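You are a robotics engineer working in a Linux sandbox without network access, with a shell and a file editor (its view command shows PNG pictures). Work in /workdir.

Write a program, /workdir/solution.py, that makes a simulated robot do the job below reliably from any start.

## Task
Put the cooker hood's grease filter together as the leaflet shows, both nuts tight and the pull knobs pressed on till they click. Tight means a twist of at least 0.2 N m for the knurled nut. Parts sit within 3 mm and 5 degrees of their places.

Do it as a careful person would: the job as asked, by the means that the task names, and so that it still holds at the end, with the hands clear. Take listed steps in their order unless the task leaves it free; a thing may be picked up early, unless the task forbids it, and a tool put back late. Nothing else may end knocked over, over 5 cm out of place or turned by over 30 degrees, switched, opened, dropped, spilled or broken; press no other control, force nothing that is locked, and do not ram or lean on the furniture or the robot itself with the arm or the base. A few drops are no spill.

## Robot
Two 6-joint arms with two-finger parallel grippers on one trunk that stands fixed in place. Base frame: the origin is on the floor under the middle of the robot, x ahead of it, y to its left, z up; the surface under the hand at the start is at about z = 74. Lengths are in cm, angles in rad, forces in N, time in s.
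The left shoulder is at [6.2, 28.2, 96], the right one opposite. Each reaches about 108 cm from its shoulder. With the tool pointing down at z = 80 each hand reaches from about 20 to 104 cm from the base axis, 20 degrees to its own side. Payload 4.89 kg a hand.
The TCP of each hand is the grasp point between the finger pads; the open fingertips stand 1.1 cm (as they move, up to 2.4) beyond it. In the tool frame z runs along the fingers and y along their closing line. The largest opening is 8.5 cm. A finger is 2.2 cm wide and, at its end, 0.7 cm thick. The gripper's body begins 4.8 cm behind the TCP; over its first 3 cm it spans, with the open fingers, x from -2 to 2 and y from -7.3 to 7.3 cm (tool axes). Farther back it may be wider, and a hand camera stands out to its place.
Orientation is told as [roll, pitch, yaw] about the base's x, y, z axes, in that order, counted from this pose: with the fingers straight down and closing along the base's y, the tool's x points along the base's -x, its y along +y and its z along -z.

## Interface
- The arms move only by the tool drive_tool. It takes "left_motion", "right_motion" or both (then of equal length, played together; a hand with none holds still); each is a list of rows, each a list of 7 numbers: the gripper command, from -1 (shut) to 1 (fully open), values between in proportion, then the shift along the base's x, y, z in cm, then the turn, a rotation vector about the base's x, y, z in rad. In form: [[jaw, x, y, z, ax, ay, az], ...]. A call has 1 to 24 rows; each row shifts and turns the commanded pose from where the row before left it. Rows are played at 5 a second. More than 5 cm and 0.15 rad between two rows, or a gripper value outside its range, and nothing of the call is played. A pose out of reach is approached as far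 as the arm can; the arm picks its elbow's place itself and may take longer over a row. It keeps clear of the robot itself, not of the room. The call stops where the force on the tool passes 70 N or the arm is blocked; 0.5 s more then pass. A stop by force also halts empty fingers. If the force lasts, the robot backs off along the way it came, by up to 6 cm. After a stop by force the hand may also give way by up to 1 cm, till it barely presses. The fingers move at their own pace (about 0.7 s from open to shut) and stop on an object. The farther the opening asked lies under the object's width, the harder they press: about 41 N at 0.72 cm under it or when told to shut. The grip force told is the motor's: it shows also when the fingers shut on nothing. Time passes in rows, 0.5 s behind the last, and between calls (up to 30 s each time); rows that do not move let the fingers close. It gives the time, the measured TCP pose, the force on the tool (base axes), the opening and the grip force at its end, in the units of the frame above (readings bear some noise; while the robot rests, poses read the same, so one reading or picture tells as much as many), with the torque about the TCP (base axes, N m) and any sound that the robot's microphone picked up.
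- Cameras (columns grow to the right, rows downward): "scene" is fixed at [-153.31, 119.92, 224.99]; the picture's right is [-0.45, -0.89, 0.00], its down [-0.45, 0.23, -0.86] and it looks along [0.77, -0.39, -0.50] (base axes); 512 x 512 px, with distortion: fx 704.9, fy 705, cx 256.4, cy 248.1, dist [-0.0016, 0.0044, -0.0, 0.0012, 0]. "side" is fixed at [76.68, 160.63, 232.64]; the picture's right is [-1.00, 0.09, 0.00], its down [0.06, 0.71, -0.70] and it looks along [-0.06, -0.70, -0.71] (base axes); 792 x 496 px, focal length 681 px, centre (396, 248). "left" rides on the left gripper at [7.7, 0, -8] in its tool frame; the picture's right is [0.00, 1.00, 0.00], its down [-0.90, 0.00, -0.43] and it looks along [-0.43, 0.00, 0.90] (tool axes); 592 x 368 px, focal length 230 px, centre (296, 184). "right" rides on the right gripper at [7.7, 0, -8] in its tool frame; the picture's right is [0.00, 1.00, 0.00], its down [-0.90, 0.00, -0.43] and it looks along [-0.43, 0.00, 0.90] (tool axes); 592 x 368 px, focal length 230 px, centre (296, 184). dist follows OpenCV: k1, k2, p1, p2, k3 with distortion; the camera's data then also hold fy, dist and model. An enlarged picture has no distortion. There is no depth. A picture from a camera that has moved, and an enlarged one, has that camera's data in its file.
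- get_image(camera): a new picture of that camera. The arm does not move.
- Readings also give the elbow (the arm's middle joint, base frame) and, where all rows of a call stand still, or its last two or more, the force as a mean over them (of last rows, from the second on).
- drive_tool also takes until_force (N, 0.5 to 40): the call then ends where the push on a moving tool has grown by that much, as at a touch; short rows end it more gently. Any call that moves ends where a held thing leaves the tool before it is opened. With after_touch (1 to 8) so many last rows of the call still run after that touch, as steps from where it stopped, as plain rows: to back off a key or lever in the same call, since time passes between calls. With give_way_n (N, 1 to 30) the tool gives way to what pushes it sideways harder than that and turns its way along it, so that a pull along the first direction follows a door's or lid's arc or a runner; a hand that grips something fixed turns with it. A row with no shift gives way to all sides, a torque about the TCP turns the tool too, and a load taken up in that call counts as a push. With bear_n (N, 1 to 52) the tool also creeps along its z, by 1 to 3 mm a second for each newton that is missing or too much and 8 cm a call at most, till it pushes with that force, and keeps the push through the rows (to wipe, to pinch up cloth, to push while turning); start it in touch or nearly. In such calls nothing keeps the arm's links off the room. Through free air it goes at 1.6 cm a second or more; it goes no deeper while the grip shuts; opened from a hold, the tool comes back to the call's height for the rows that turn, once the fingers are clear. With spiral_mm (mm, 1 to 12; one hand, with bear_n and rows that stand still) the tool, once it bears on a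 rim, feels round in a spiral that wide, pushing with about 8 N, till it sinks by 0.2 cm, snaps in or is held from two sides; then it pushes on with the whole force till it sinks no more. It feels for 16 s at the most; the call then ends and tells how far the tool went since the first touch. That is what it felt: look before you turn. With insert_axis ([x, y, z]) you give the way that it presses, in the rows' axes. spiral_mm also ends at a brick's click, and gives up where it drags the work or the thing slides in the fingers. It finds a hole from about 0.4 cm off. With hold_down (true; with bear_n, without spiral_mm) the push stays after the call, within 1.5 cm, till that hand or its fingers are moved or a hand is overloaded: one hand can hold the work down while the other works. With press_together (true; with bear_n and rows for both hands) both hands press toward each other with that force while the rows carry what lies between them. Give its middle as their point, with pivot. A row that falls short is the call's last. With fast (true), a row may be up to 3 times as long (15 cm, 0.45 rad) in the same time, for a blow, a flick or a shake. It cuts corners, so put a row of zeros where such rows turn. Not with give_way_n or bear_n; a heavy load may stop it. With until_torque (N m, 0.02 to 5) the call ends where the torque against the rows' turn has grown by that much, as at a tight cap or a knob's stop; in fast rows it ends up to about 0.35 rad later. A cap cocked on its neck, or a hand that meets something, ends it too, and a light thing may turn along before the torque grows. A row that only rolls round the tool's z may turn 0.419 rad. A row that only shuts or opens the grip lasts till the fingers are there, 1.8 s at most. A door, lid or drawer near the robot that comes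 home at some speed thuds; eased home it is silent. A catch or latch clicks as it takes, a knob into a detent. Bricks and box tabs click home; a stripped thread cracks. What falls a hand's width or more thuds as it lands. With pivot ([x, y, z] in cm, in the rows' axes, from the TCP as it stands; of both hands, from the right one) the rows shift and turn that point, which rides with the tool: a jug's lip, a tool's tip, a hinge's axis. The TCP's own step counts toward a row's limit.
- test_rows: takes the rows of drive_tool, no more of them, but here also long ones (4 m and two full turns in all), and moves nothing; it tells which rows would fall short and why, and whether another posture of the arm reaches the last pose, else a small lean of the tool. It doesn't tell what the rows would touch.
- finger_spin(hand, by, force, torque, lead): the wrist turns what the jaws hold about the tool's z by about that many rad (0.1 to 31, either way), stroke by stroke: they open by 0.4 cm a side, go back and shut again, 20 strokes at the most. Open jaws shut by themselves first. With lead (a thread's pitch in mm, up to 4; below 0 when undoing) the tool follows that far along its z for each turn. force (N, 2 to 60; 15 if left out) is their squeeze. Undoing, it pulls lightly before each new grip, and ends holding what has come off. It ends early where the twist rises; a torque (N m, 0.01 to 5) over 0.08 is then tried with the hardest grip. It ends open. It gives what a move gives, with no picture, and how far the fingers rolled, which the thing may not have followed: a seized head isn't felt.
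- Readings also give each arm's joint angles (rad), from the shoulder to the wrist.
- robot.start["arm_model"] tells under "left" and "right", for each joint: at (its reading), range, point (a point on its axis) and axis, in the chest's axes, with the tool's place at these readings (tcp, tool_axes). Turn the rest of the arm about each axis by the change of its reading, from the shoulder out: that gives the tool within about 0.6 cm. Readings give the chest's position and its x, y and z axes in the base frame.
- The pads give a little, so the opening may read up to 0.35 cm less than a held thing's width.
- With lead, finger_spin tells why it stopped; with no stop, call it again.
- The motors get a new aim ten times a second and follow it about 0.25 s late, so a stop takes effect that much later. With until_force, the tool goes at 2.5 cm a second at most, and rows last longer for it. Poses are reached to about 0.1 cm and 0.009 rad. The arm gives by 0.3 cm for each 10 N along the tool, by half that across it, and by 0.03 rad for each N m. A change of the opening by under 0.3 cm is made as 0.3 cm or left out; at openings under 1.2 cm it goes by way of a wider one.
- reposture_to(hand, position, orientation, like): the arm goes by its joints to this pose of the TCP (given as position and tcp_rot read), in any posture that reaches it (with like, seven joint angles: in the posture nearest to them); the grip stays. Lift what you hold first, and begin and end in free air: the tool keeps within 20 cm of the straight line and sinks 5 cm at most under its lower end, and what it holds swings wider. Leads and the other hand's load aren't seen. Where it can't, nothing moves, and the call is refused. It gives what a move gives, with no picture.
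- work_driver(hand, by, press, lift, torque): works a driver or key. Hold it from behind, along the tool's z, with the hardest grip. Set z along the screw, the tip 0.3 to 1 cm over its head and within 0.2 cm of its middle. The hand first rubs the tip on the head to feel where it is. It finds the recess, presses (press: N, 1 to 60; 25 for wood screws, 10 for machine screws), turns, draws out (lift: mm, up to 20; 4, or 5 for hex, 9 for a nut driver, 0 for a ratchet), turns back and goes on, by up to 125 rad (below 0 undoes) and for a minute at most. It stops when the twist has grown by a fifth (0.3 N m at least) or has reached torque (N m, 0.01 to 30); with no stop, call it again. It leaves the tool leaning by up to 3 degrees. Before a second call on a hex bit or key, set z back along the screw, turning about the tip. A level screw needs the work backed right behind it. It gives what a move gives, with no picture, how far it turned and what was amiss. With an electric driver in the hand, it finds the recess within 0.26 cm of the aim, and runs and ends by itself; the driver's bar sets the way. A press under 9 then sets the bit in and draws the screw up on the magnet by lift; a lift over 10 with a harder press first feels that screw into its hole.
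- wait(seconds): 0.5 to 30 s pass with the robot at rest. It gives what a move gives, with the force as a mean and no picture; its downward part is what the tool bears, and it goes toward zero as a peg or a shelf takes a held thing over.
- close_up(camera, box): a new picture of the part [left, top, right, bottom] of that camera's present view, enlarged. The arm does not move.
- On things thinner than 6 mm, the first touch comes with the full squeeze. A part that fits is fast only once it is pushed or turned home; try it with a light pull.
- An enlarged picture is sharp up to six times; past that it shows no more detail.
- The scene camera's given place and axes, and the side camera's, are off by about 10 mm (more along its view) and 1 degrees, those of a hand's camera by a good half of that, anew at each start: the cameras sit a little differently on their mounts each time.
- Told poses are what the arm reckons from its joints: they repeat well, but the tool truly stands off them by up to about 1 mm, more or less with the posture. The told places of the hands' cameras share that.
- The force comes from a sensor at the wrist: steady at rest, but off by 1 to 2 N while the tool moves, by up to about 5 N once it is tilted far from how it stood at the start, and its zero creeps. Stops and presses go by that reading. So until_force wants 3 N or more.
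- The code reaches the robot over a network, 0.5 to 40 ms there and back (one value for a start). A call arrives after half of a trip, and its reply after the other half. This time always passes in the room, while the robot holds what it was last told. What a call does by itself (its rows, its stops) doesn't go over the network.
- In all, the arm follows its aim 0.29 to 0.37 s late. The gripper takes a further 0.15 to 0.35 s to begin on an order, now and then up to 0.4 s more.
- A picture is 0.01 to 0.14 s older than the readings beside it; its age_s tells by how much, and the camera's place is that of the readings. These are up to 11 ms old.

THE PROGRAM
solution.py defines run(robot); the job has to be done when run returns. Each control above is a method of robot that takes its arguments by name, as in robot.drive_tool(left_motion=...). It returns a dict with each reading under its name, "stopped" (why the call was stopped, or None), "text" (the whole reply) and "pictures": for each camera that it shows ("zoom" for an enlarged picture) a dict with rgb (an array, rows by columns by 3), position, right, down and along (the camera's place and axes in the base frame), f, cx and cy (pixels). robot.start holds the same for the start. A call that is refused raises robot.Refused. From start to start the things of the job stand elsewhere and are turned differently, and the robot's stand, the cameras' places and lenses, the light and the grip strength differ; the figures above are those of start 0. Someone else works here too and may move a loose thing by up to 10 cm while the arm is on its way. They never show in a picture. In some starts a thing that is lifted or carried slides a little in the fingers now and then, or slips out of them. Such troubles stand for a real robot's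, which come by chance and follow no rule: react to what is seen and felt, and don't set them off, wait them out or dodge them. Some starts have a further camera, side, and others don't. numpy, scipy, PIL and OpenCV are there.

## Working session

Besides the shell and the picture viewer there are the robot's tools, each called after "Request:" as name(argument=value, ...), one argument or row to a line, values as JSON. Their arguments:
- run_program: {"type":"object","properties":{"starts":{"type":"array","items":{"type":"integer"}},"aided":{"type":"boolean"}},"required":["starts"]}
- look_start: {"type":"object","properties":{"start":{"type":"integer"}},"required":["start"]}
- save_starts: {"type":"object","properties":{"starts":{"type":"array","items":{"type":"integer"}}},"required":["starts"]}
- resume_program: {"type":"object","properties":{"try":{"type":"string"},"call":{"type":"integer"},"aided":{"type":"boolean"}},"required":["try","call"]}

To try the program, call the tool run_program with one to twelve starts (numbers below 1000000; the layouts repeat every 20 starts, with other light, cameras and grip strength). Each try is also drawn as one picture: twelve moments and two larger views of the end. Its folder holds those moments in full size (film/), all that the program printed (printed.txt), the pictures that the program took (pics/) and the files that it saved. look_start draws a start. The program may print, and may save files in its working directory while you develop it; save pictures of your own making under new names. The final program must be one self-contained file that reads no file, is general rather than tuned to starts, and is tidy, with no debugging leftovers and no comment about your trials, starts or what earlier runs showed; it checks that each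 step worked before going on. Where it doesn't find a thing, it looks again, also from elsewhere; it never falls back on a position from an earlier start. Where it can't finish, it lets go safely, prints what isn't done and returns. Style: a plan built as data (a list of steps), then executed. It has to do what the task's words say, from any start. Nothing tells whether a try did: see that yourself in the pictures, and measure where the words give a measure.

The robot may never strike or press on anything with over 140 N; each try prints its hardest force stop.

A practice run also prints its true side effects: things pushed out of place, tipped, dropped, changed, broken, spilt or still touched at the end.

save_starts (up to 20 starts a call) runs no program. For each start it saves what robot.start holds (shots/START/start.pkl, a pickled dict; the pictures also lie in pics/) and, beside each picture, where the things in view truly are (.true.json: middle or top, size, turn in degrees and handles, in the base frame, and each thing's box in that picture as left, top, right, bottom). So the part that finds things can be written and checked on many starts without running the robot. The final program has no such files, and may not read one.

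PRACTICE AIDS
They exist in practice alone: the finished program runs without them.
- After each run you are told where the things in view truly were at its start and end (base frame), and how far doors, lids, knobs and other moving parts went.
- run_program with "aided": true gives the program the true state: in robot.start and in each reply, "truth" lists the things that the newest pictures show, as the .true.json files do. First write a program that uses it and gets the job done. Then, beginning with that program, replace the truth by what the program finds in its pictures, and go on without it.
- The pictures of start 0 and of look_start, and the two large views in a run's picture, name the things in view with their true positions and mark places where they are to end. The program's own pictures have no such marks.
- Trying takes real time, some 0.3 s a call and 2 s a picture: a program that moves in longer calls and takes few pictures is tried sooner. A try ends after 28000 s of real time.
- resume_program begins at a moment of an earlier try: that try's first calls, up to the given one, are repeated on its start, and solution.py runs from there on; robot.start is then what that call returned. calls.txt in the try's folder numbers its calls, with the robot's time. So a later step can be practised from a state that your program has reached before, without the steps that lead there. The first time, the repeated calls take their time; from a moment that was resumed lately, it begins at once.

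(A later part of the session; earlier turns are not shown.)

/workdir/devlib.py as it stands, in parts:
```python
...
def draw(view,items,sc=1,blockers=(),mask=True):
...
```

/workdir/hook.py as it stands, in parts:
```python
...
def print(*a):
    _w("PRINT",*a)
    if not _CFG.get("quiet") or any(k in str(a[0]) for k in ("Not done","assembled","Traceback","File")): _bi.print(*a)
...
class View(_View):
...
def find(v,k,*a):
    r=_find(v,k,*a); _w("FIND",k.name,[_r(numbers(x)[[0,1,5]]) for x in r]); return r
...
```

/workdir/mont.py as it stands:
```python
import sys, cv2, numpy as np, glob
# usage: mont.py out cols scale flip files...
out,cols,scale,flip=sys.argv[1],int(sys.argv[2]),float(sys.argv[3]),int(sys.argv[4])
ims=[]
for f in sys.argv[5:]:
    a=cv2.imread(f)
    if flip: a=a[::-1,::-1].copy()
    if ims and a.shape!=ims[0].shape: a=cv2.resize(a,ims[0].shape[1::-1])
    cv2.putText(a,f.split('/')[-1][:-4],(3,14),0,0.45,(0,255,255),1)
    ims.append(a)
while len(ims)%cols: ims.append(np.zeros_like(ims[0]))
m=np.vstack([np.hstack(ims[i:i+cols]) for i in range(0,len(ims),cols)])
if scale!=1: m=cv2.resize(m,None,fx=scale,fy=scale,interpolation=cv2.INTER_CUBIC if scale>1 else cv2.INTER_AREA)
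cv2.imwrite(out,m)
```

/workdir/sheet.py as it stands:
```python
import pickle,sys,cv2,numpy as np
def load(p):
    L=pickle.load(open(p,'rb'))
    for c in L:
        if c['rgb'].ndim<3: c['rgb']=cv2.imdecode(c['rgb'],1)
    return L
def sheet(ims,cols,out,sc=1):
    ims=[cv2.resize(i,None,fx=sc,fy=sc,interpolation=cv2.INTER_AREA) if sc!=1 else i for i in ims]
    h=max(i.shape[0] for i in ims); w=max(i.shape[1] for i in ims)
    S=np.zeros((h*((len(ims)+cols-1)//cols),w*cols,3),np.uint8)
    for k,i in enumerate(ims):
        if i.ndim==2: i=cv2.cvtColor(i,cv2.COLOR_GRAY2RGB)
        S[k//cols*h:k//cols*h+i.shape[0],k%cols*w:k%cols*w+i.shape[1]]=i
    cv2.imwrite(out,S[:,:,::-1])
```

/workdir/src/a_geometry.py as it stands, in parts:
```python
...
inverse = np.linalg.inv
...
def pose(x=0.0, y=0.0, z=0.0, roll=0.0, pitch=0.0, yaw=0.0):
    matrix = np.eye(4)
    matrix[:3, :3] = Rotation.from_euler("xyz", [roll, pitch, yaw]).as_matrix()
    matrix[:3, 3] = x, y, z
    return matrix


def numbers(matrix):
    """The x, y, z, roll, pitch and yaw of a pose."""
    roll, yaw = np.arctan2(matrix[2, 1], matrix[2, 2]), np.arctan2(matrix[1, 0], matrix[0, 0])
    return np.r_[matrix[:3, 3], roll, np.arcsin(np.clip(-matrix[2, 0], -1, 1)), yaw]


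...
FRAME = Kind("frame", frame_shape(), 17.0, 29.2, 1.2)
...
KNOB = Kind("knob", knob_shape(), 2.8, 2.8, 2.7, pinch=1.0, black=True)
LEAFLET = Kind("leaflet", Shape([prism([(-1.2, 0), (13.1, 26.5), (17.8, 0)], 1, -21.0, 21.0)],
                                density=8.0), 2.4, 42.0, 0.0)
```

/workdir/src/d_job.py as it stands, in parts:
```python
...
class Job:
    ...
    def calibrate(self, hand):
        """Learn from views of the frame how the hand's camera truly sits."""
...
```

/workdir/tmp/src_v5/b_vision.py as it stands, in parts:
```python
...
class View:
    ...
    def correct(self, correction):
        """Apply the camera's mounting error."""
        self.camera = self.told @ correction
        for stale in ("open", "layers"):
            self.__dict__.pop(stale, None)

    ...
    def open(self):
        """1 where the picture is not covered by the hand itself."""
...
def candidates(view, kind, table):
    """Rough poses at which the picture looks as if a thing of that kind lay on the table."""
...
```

View /workdir/tmp/m.png

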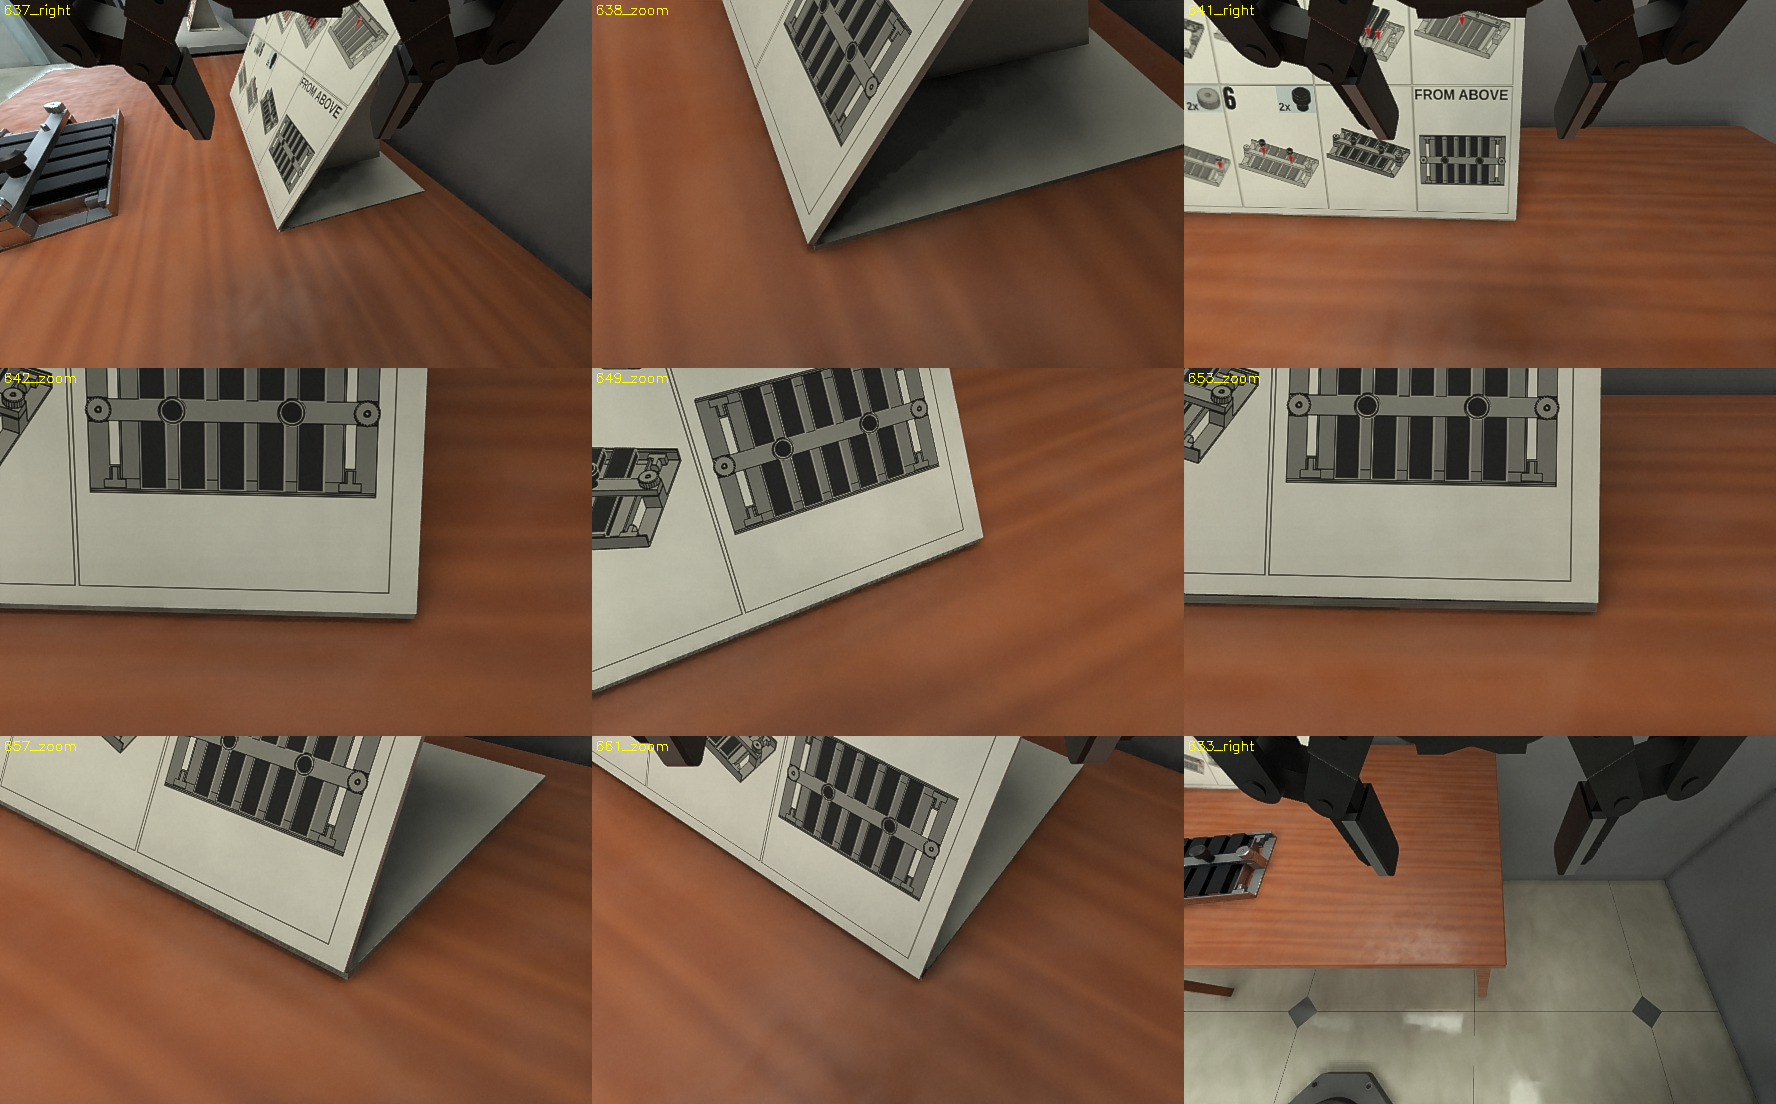

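```bash
cd /workdir; P=runs/032_start102/pics; python3 mont.py tmp/m.png 3 1 1 $P/006_left.png $P/009_left.png $P/012_left.png $P/017_right.png $P/020_right.png $P/024_right.png $P/587_left.png $P/608_left.png $P/611_left.png; ls $P | grep png | sort -n | sed -n 30,75p | tr '\n' ' '; sed -n 1,150p runs/032_start102/calls.txt | awk '{print $4}' | uniq -c | tr '\n' ' '; ls runs | grep -E "start(2|22|102)$"
```

```text
077_right.png 078_zoom.png 082_right.png 083_zoom.png 086_right.png 087_zoom.png 095_left.png 099_left.png 100_zoom.png 105_left.png 106_zoom.png 108_left.png 109_zoom.png 118_left.png 119_zoom.png 123_left.png 127_left.png 128_zoom.png 132_left.png 133_zoom.png 136_left.png 137_zoom.png 145_left.png 146_zoom.png 151_left.png 154_left.png 155_zoom.png 160_left.png 161_zoom.png 163_left.png 164_zoom.png 172_left.png 173_zoom.png 178_left.png 181_left.png 182_zoom.png 187_left.png 188_zoom.png 190_left.png 191_zoom.png 199_left.png 200_zoom.png 204_left.png 208_left.png 209_zoom.png 213_left.png       2 drive_tool       1 test_rows       1 drive_tool       1 get_image       1 test_rows       1 drive_tool       1 get_image       1 test_rows       1 drive_tool       1 get_image       1 drive_tool       1 test_rows       1 drive_tool       1 get_image       1 test_rows       1 drive_tool       1 get_image       1 test_rows       1 drive_tool       1 get_image       2 drive_tool       1 get_image       1 test_rows       1 drive_tool       1 get_image       1 close_up       1 test_rows       1 drive_tool       1 get_image       1 close_up       1 test_rows       1 drive_tool       1 get_image       1 close_up       1 test_rows       1 drive_tool       1 get_image       1 close_up       1 test_rows       1 drive_tool       1 get_image       1 close_up       1 test_rows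       1 drive_tool       1 get_image       1 close_up       3 drive_tool       1 get_image       1 test_rows       1 drive_tool       1 get_image       1 close_up       1 test_rows       1 drive_tool       1 get_image       1 close_up       1 test_rows       1 drive_tool       1 get_image       1 close_up       1 test_rows       1 drive_tool       1 get_image       1 close_up       1 test_rows       1 drive_tool       1 get_image       1 close_up       1 test_rows       1 drive_tool       1 get_image       1 close_up       2 drive_tool       1 test_rows       2 drive_tool       1 get_image       2 drive_tool       1 get_image       1 close_up       3 drive_tool       1 get_image       1 close_up       1 drive_tool       1 get_image       1 close_up       6 drive_tool       1 get_image       1 close_up       1 test_rows       2 drive_tool       1 get_image       2 drive_tool       1 get_image       1 close_up       3 drive_tool       1 get_image       1 close_up       1 drive_tool       1 get_image       1 close_up       6 drive_tool       1 get_image       1 close_up       1 test_rows       2 drive_tool       1 get_image       2 drive_tool       1 get_image       1 close_up       3 drive_tool       1 get_image       1 close_up       1 drive_tool       1 get_image       1 close_up       6 drive_tool       1 get_image       1 close_up 007_start2
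015_start2
016_start2
019_start22
032_start102
```

View /workdir/tmp/m.png

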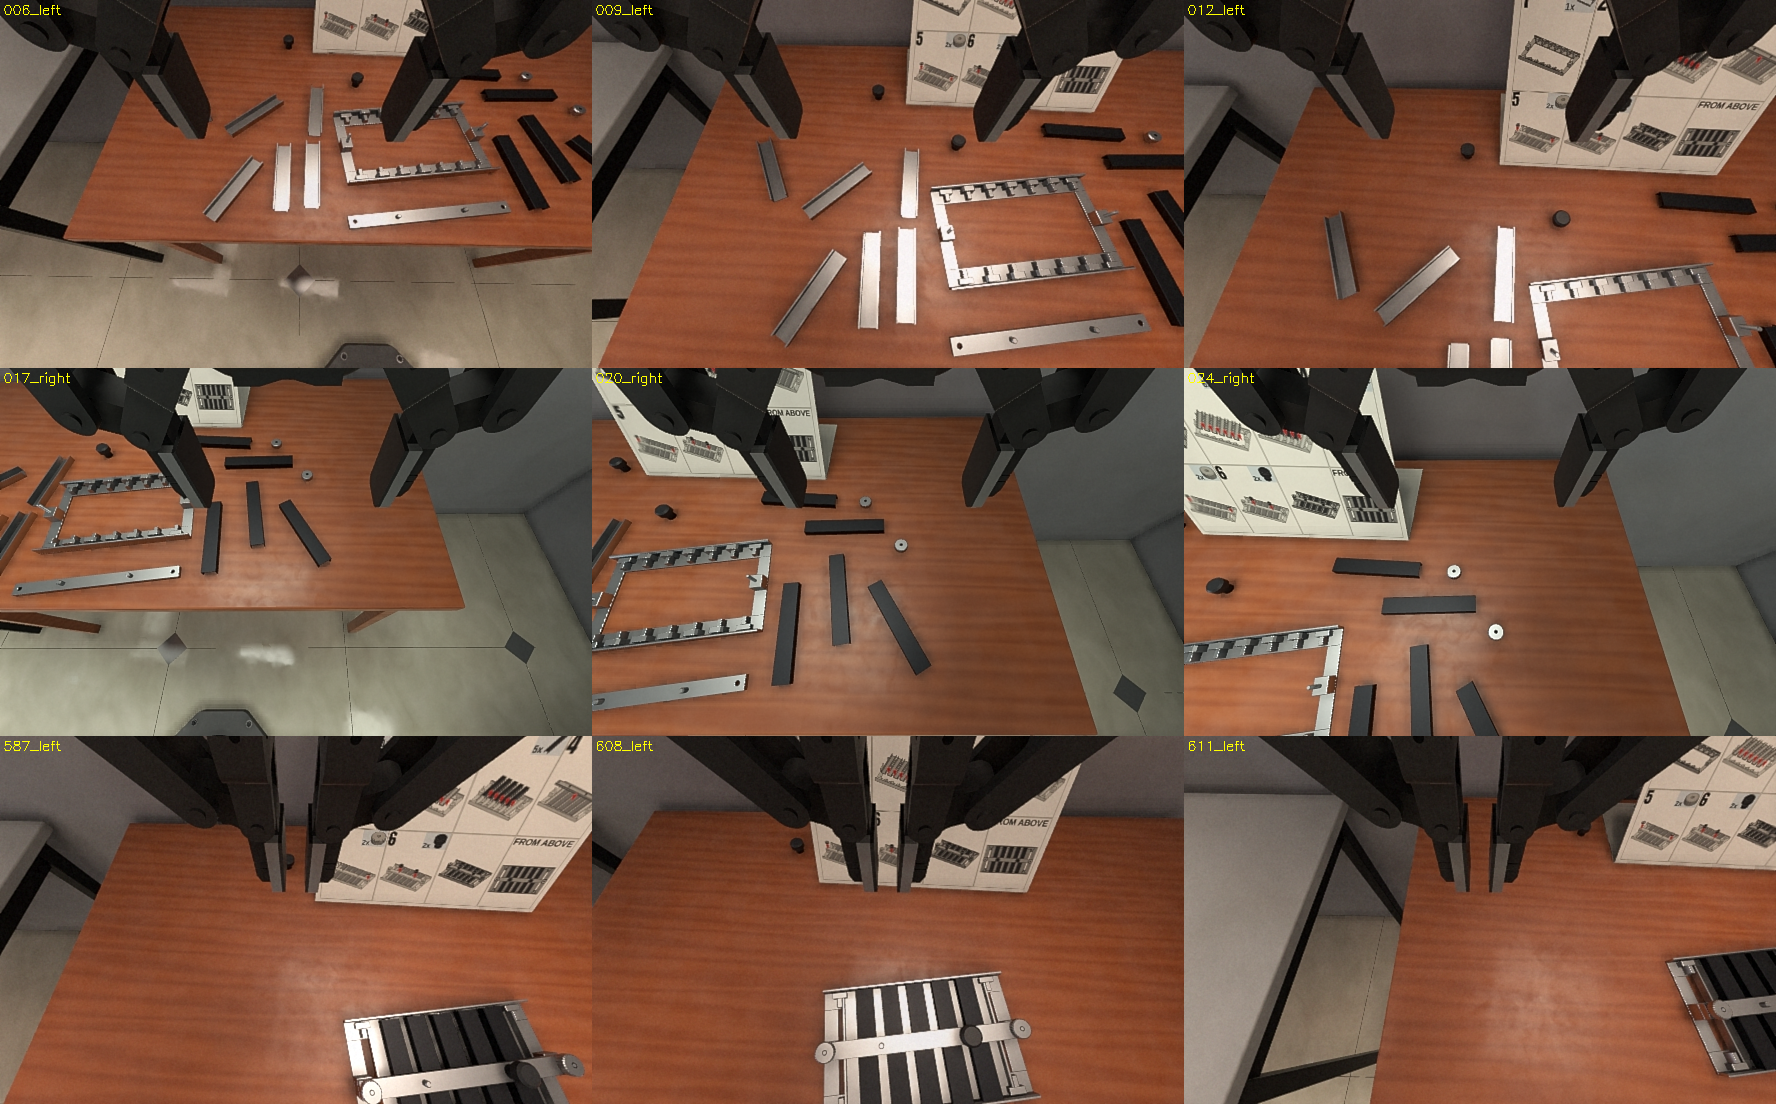

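```bash
cd /workdir; cat > piclib.py <<'EOF'
"""views from a run's pics folder (final builds have no rec.pkl)"""
from devlib import *
import json
MOUNT=np.eye(4); a=np.arctan2(0.43,0.9); MOUNT[:3]=np.column_stack([(0,1,0),(np.cos(a),0,np.sin(a)),(np.sin(a),0,-np.cos(a)),(-7.7,0,8)])
def pic(run,n,corr=np.eye(4),gap=8.5):
    f=glob.glob(f'runs/{run}/pics/{n:03d}_*.png')[0]; c=json.load(open(f[:-3]+'json')); c['rgb']=cv2.imread(f)[...,::-1].copy()
    T=np.eye(4); T[:3]=np.column_stack([c[k] for k in("right","down","along","position")])
    v=View(c,corr,T@inverse(MOUNT),gap); v.id=n; return v
def ids(run,lo,hi,name=''): return sorted(n for n in (int(f.split('/')[-1].split('_')[0]) for f in glob.glob(f'runs/{run}/pics/*{name}.png')) if lo<=n<=hi)
EOF
cat > t17.py <<'EOF'
from piclib import *
R='032_start102'
first=[pic(R,n) for n in ids(R,6,24)]
frame=find(first,FRAME,74.0)[0]
cl,fl,w=calibrate([pic(R,n) for n in ids(R,30,55,'zoom')],frame); print(numbers(cl),numbers(fl),w)
cr,fr,w=calibrate([pic(R,n) for n in ids(R,62,87,'zoom')],fl); print(numbers(cr),numbers(fr),w)
for v in first: v.correct(cl if v.id<15 else cr)
table=(fl[2,3]+fr[2,3])/2
L=find(first,LEAFLET,table,[(FRAME,fr)]); print('leaflet',[numbers(x) for x in L])
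print('knobs',[numbers(x) for x in find(first,KNOB,table,[(FRAME,fr),(LEAFLET,L[0])])])
pickle.dump((cl,cr,fl,fr,L[0],table),open('tmp/cal102.pkl','wb'))
later=[pic(R,n,cl,1.0) for n in ids(R,580,633,'left')]+[pic(R,n,cr) for n in ids(R,580,632,'right')]
print('knobs later',[numbers(x) for x in find(later,KNOB,table,[(FRAME,fr),(LEAFLET,L[0])])])
for v in later: print(v.id,v.hand[:3,3],[numbers(x)[:2] for x in candidates(v,KNOB,table)])
ims=[draw(v,[(LEAFLET.shape,L[0])])[::-1,::-1] for v in first[1:3]+first[4:6]+[pic(R,n,cr) for n in (637,641,648,656,657)]]
cv2.imwrite('tmp/m.png',np.vstack([np.hstack([cv2.resize(x,(592,368)) for x in ims[i:i+3]]) for i in (0,3,6)])[...,::-1])
EOF
python3 t17.py
```

```text
[-0.088  0.203  0.321  0.002  0.002 -0.014] [69.354  6.545 73.963  0.    -0.     0.116] 0.05583607933295798
[-0.25  -0.113 -0.85  -0.004  0.005  0.005] [69.285  6.544 74.059  0.    -0.     0.117] 0.04575881436561483
leaflet [array([78.326, 70.86 , 74.011,  0.   , -0.   ,  1.572]), array([98.187,  5.219, 74.011,  0.   ,  0.   , -0.039])]
knobs [array([86.208, 16.005, 74.011,  0.   , -0.   ,  0.   ]), array([99.807, 32.43 , 74.011,  0.   , -0.   ,  0.   ])]
knobs later []
581 [ 48.029  29.987 105.909] []
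584 [ 66.025  29.983 105.924] []
587 [ 82.034  29.939 105.954] []
602 [ 41.965   7.916 105.935] []
605 [ 62.019   7.996 105.91 ] []
608 [ 78.009  11.979 105.94 ] [array([105.642,  31.392])]
611 [ 72.015  54.983 105.945] []
614 [ 46.008  54.945 105.898] []
591 [ 48.019 -29.978 106.139] []
594 [ 66.021 -30.    106.12 ] []
598 [ 82.009 -29.96  106.08 ] []
618 [ 42.042  -7.965 106.122] []
621 [ 62.098  -8.008 106.148] []
624 [ 78.079 -11.995 106.11 ] []
627 [ 71.996 -55.007 106.126] []
630 [ 46.063 -54.992 106.093] []
```

View /workdir/tmp/m.png

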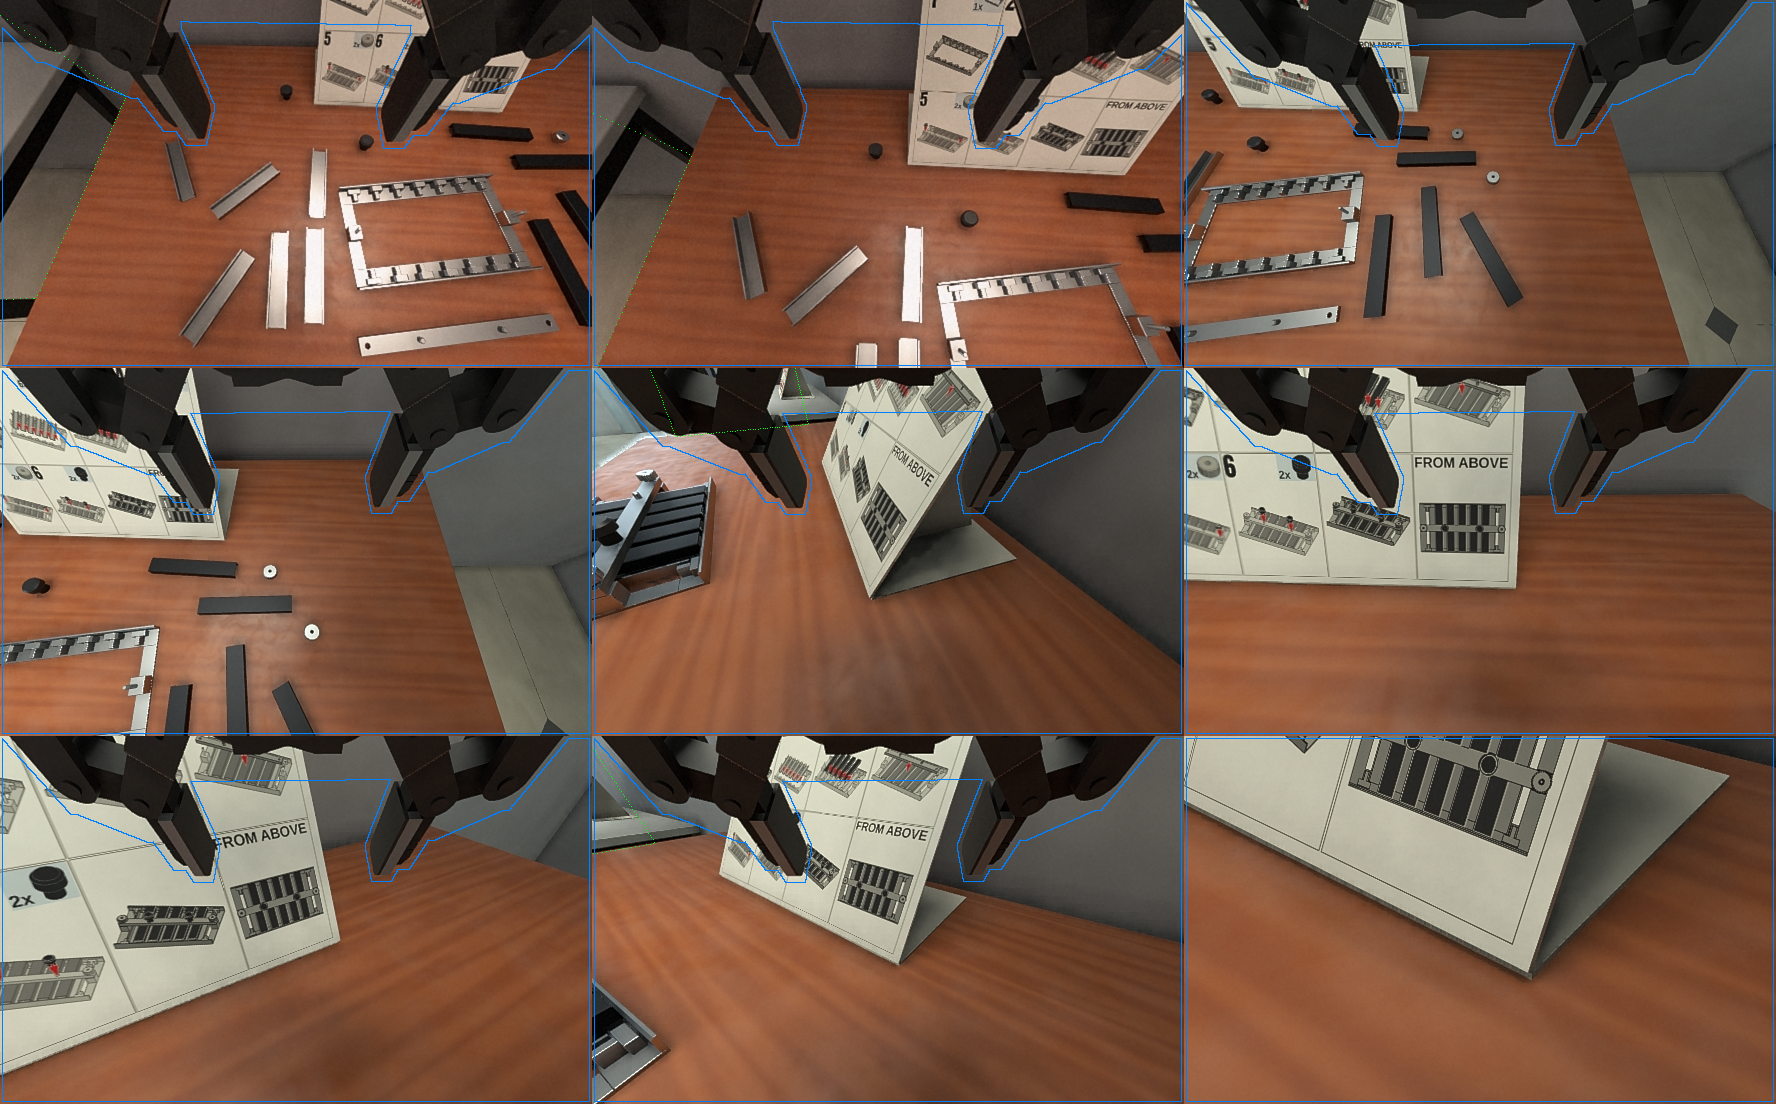

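```bash
cd /workdir; for f in runs/0{14,15,16,17,18,19,20,21,30,31}_*/dev.txt; do echo "$f $(grep -m1 'FIND leaflet' $f) $(grep -m1 'FIND frame' $f | cut -c1-100)"; done 2>/dev/null
```

```text
runs/014_start1/dev.txt FIND leaflet [[86.34, 4.91, -0.0], [114.22, 30.83, -0.01]] FIND frame [[67.47, 0.03, -0.05]]
runs/014_start4/dev.txt FIND leaflet [[85.94, -6.94, 0.08], [45.92, -8.12, 0.11]] FIND frame [[61.17, -5.81, -0.13]]
runs/014_start5/dev.txt FIND leaflet [[89.29, 11.18, -0.08]] FIND frame [[68.22, 11.89, -0.07]]
runs/014_start8/dev.txt FIND leaflet [[88.81, -8.6, -0.03]] FIND frame [[68.76, -5.67, -0.04]]
runs/015_start10/dev.txt  FIND frame [[72.34, -8.12, 0.05]]
runs/015_start11/dev.txt FIND leaflet [[88.63, 6.89, -0.03]] FIND frame [[69.32, 7.33, -0.13]]
runs/015_start13/dev.txt  FIND frame [[73.82, 1.6, 0.12]]
runs/015_start14/dev.txt FIND leaflet [[85.96, 3.65, -0.1]] FIND frame [[60.99, -4.42, 0.03]]
runs/015_start16/dev.txt FIND leaflet [[91.18, -6.12, -0.03]] FIND frame [[65.57, -12.96, -0.07]]
runs/015_start17/dev.txt FIND leaflet [[101.27, 6.03, 0.0]] FIND frame [[84.82, -6.45, 0.13]]
runs/015_start19/dev.txt FIND leaflet [[93.12, 1.29, -0.03]] FIND frame [[71.92, 1.74, -0.03]]
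runs/015_start2/dev.txt  FIND frame [[69.1, 7.23, 0.11]]
runs/015_start3/dev.txt  FIND frame [[70.22, -2.09, -0.01]]
runs/015_start6/dev.txt  FIND frame [[70.03, 6.26, -0.05]]
runs/015_start7/dev.txt  FIND frame [[71.36, 7.34, 0.07]]
runs/015_start9/dev.txt  FIND frame [[57.97, 7.62, -0.13]]
runs/016_start10/dev.txt FIND leaflet [[58.08, -2.48, 0.04]] FIND frame [[72.35, -8.11, 0.05]]
runs/016_start13/dev.txt FIND leaflet [[95.23, 5.58, 0.06]] FIND frame [[73.83, 1.57, 0.12]]
runs/016_start2/dev.txt FIND leaflet [] FIND frame [[69.1, 7.21, 0.11]]
runs/016_start3/dev.txt FIND leaflet [[88.38, -3.84, 0.01]] FIND frame [[70.25, -2.06, -0.01]]
runs/016_start6/dev.txt FIND leaflet [[97.11, 7.99, 0.06]] FIND frame [[70.06, 6.27, -0.05]]
runs/016_start7/dev.txt FIND leaflet [[95.59, 11.42, -0.04]] FIND frame [[71.38, 7.31, 0.07]]
runs/016_start9/dev.txt FIND leaflet [[82.53, 0.5, -0.01]] FIND frame [[57.95, 7.59, -0.13]]
runs/017_start12/dev.txt FIND leaflet [] FIND frame [[70.17, 0.47, 0.08]]
runs/017_start3/dev.txt FIND leaflet [] FIND frame [[70.24, -2.1, -0.01]]
runs/018_start15/dev.txt FIND leaflet [] FIND frame [[76.27, -9.03, 0.02]]
runs/018_start18/dev.txt FIND leaflet [[81.53, 1.11, -0.08]] FIND frame [[59.15, 5.43, 0.03]]
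runs/018_start3/dev.txt FIND leaflet [] FIND frame [[70.24, -2.1, -0.01]]
runs/019_start22/dev.txt FIND leaflet [[98.11, 5.15, -0.04]] FIND frame [[68.56, 6.73, 0.11]]
runs/019_start23/dev.txt FIND leaflet [[88.28, -3.77, 0.01]] FIND frame [[69.99, -1.98, -0.0]]
runs/019_start26/dev.txt FIND leaflet [[97.47, 8.09, 0.06]] FIND frame [[69.81, 5.49, -0.05]]
runs/019_start27/dev.txt FIND leaflet [[95.38, 11.35, -0.03]] FIND frame [[70.22, 7.03, 0.09]]
runs/019_start29/dev.txt FIND leaflet [[82.46, 0.42, -0.01]] FIND frame [[57.69, 7.32, -0.13]]
runs/019_start33/dev.txt FIND leaflet [[95.12, 5.63, 0.06]] FIND frame [[72.09, 2.08, 0.13]]
runs/019_start37/dev.txt FIND leaflet [[101.53, 5.97, 0.0]] FIND frame [[84.91, -6.71, 0.14]]
runs/019_start39/dev.txt FIND leaflet [[92.95, 1.25, -0.03]] FIND frame [[71.48, 1.05, -0.03]]
runs/020_start12/dev.txt FIND leaflet [] FIND frame [[70.18, 0.47, 0.08]]
runs/020_start15/dev.txt FIND leaflet [] FIND frame [[76.27, -9.04, 0.02]]
runs/020_start18/dev.txt FIND leaflet [[81.54, 1.12, -0.08]] FIND frame [[59.18, 5.44, 0.03]]
runs/020_start3/dev.txt FIND leaflet [[88.46, -3.92, 0.01]] FIND frame [[70.25, -2.09, -0.01]]
runs/021_start0/dev.txt FIND leaflet [[93.72, 17.43, 0.0]] FIND frame [[72.56, 5.17, -0.01]]
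runs/021_start1/dev.txt FIND leaflet [[86.33, 4.86, -0.0], [114.32, 30.77, -0.01]] FIND frame [[67.24, 0.1, -0.06]]
runs/021_start10/dev.txt FIND leaflet [[58.08, -2.48, 0.04]] FIND frame [[72.35, -8.08, 0.05]]
runs/021_start11/dev.txt FIND leaflet [[88.65, 6.89, -0.03]] FIND frame [[69.33, 7.36, -0.13]]
runs/021_start14/dev.txt FIND leaflet [[86.01, 3.65, -0.1]] FIND frame [[61.02, -4.5, 0.03]]
runs/021_start4/dev.txt FIND leaflet [[85.94, -6.95, 0.08]] FIND frame [[61.15, -5.86, -0.13]]
runs/021_start5/dev.txt FIND leaflet [[89.3, 11.22, -0.08]] FIND frame [[68.22, 11.89, -0.07]]
runs/021_start8/dev.txt FIND leaflet [[88.79, -8.57, -0.03]] FIND frame [[68.75, -5.54, -0.04]]
runs/030_start33/dev.txt FIND leaflet [[95.05, 5.66, 0.06]] FIND frame [[72.12, 2.1, 0.13]]
runs/030_start4/dev.txt FIND leaflet [[85.94, -6.93, 0.08], [45.94, -8.15, 0.11]] FIND frame [[61.12, -5.83, -0.13]]
runs/031_start14/dev.txt FIND leaflet [[85.97, 3.62, -0.1]] FIND frame [[61.01, -4.46, 0.03]]
runs/031_start29/dev.txt FIND leaflet [[82.43, 0.42, -0.01]] FIND frame [[57.68, 7.35, -0.13]]
runs/031_start33/dev.txt FIND leaflet [[95.11, 5.66, 0.06]] FIND frame [[72.07, 2.11, 0.13]]
runs/031_start4/dev.txt FIND leaflet [[85.96, -6.95, 0.08], [45.95, -8.14, 0.11]] FIND frame [[61.13, -5.83, -0.13]]
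```

```bash
cd /workdir; cat > mksurveys.py <<'EOF'
from piclib import *
import re,os,ast
out={}
for d in sorted(glob.glob('runs/0*_start*')):
    R=d[5:]; n=int(R[:3])
    if n<14 or n in (22,23,24,25,26,27,28,29): continue
    all_=ids(R,1,140,'t')
    if len(all_)<20: continue
    cal=[]
    if os.path.exists(d+'/dev.txt'):
        for l in open(d+'/dev.txt'):
            if l.startswith('CAL'):
                a,b=re.findall(r'\[[^]]*\]',l); cal.append((pose(*ast.literal_eval(a)),pose(*ast.literal_eval(b))))
        if len(cal)<2: continue
        cal=cal[-2:]
    else:
        first=[pic(R,k) for k in all_[:6]]; frame=find(first,FRAME,74.0)[0]; z=ids(R,1,140,'zoom')
        for part in (z[:6],z[6:12]):
            c,frame,w=calibrate([pic(R,k) for k in part],frame); cal.append((c,frame))
    out[R]=(all_[:6],cal); print(R,all_[:6],flush=True)
pickle.dump(out,open('tmp/surveys.pkl','wb'))
EOF
time python3 mksurveys.py | tail -60
```

```text
014_start1 [5, 9, 12, 17, 20, 24]
014_start4 [6, 9, 12, 17, 20, 24]
014_start5 [4, 8, 11, 16, 19, 23]
014_start8 [4, 8, 11, 16, 19, 22]
015_start11 [5, 8, 11, 16, 19, 23]
015_start14 [4, 8, 11, 16, 19, 23]
015_start16 [6, 9, 12, 17, 20, 24]
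015_start17 [6, 9, 12, 17, 20, 24]
015_start19 [4, 8, 11, 16, 19, 23]
016_start10 [6, 9, 12, 17, 20, 24]
016_start13 [4, 8, 11, 16, 19, 23]
016_start2 [6, 9, 12, 17, 20, 24]
016_start3 [5, 9, 12, 17, 20, 24]
016_start6 [6, 9, 12, 17, 20, 24]
016_start7 [6, 9, 12, 17, 20, 24]
016_start9 [6, 9, 12, 17, 20, 24]
017_start12 [6, 9, 12, 17, 20, 24]
017_start3 [5, 9, 12, 17, 20, 24]
018_start15 [7, 10, 13, 18, 21, 25]
018_start18 [6, 9, 12, 17, 20, 24]
018_start3 [5, 9, 12, 17, 20, 24]
019_start22 [7, 10, 14, 18, 22, 25]
019_start23 [7, 10, 14, 18, 22, 25]
019_start26 [7, 10, 14, 19, 22, 25]
019_start27 [6, 9, 12, 17, 20, 24]
019_start29 [4, 8, 11, 16, 19, 22]
019_start33 [7, 10, 14, 18, 22, 25]
019_start37 [4, 8, 11, 16, 19, 22]
019_start39 [7, 10, 14, 18, 22, 25]
020_start12 [6, 9, 12, 17, 20, 24]
020_start15 [7, 10, 13, 18, 21, 25]
020_start18 [6, 9, 12, 17, 20, 24]
020_start3 [6, 9, 12, 17, 20, 24]
021_start0 [6, 9, 12, 17, 20, 24]
021_start1 [7, 10, 14, 18, 22, 25]
021_start10 [6, 9, 12, 17, 20, 24]
021_start11 [6, 9, 12, 17, 20, 24]
021_start14 [6, 9, 12, 17, 20, 24]
021_start4 [6, 9, 12, 17, 20, 24]
021_start5 [4, 8, 11, 16, 19, 22]
021_start8 [5, 9, 12, 17, 20, 24]
030_start33 [7, 10, 14, 18, 22, 25]
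030_start4 [6, 9, 12, 17, 20, 24]
031_start14 [6, 9, 12, 17, 20, 24]
031_start29 [4, 8, 11, 16, 19, 22]
031_start33 [7, 10, 14, 18, 22, 25]
031_start4 [6, 9, 12, 17, 20, 24]
032_start101 [4, 8, 11, 16, 19, 22]
032_start102 [6, 9, 12, 17, 20, 24]
032_start103 [7, 10, 13, 18, 21, 25]
032_start106 [7, 10, 13, 18, 21, 25]
032_start107 [6, 9, 12, 17, 20, 24]
032_start109 [7, 10, 14, 18, 22, 25]
032_start117 [7, 10, 14, 18, 22, 25]
032_start119 [7, 10, 13, 19, 22, 25]
real	1m51.752s
user	3m7.016s
sys	0m1.740s
```

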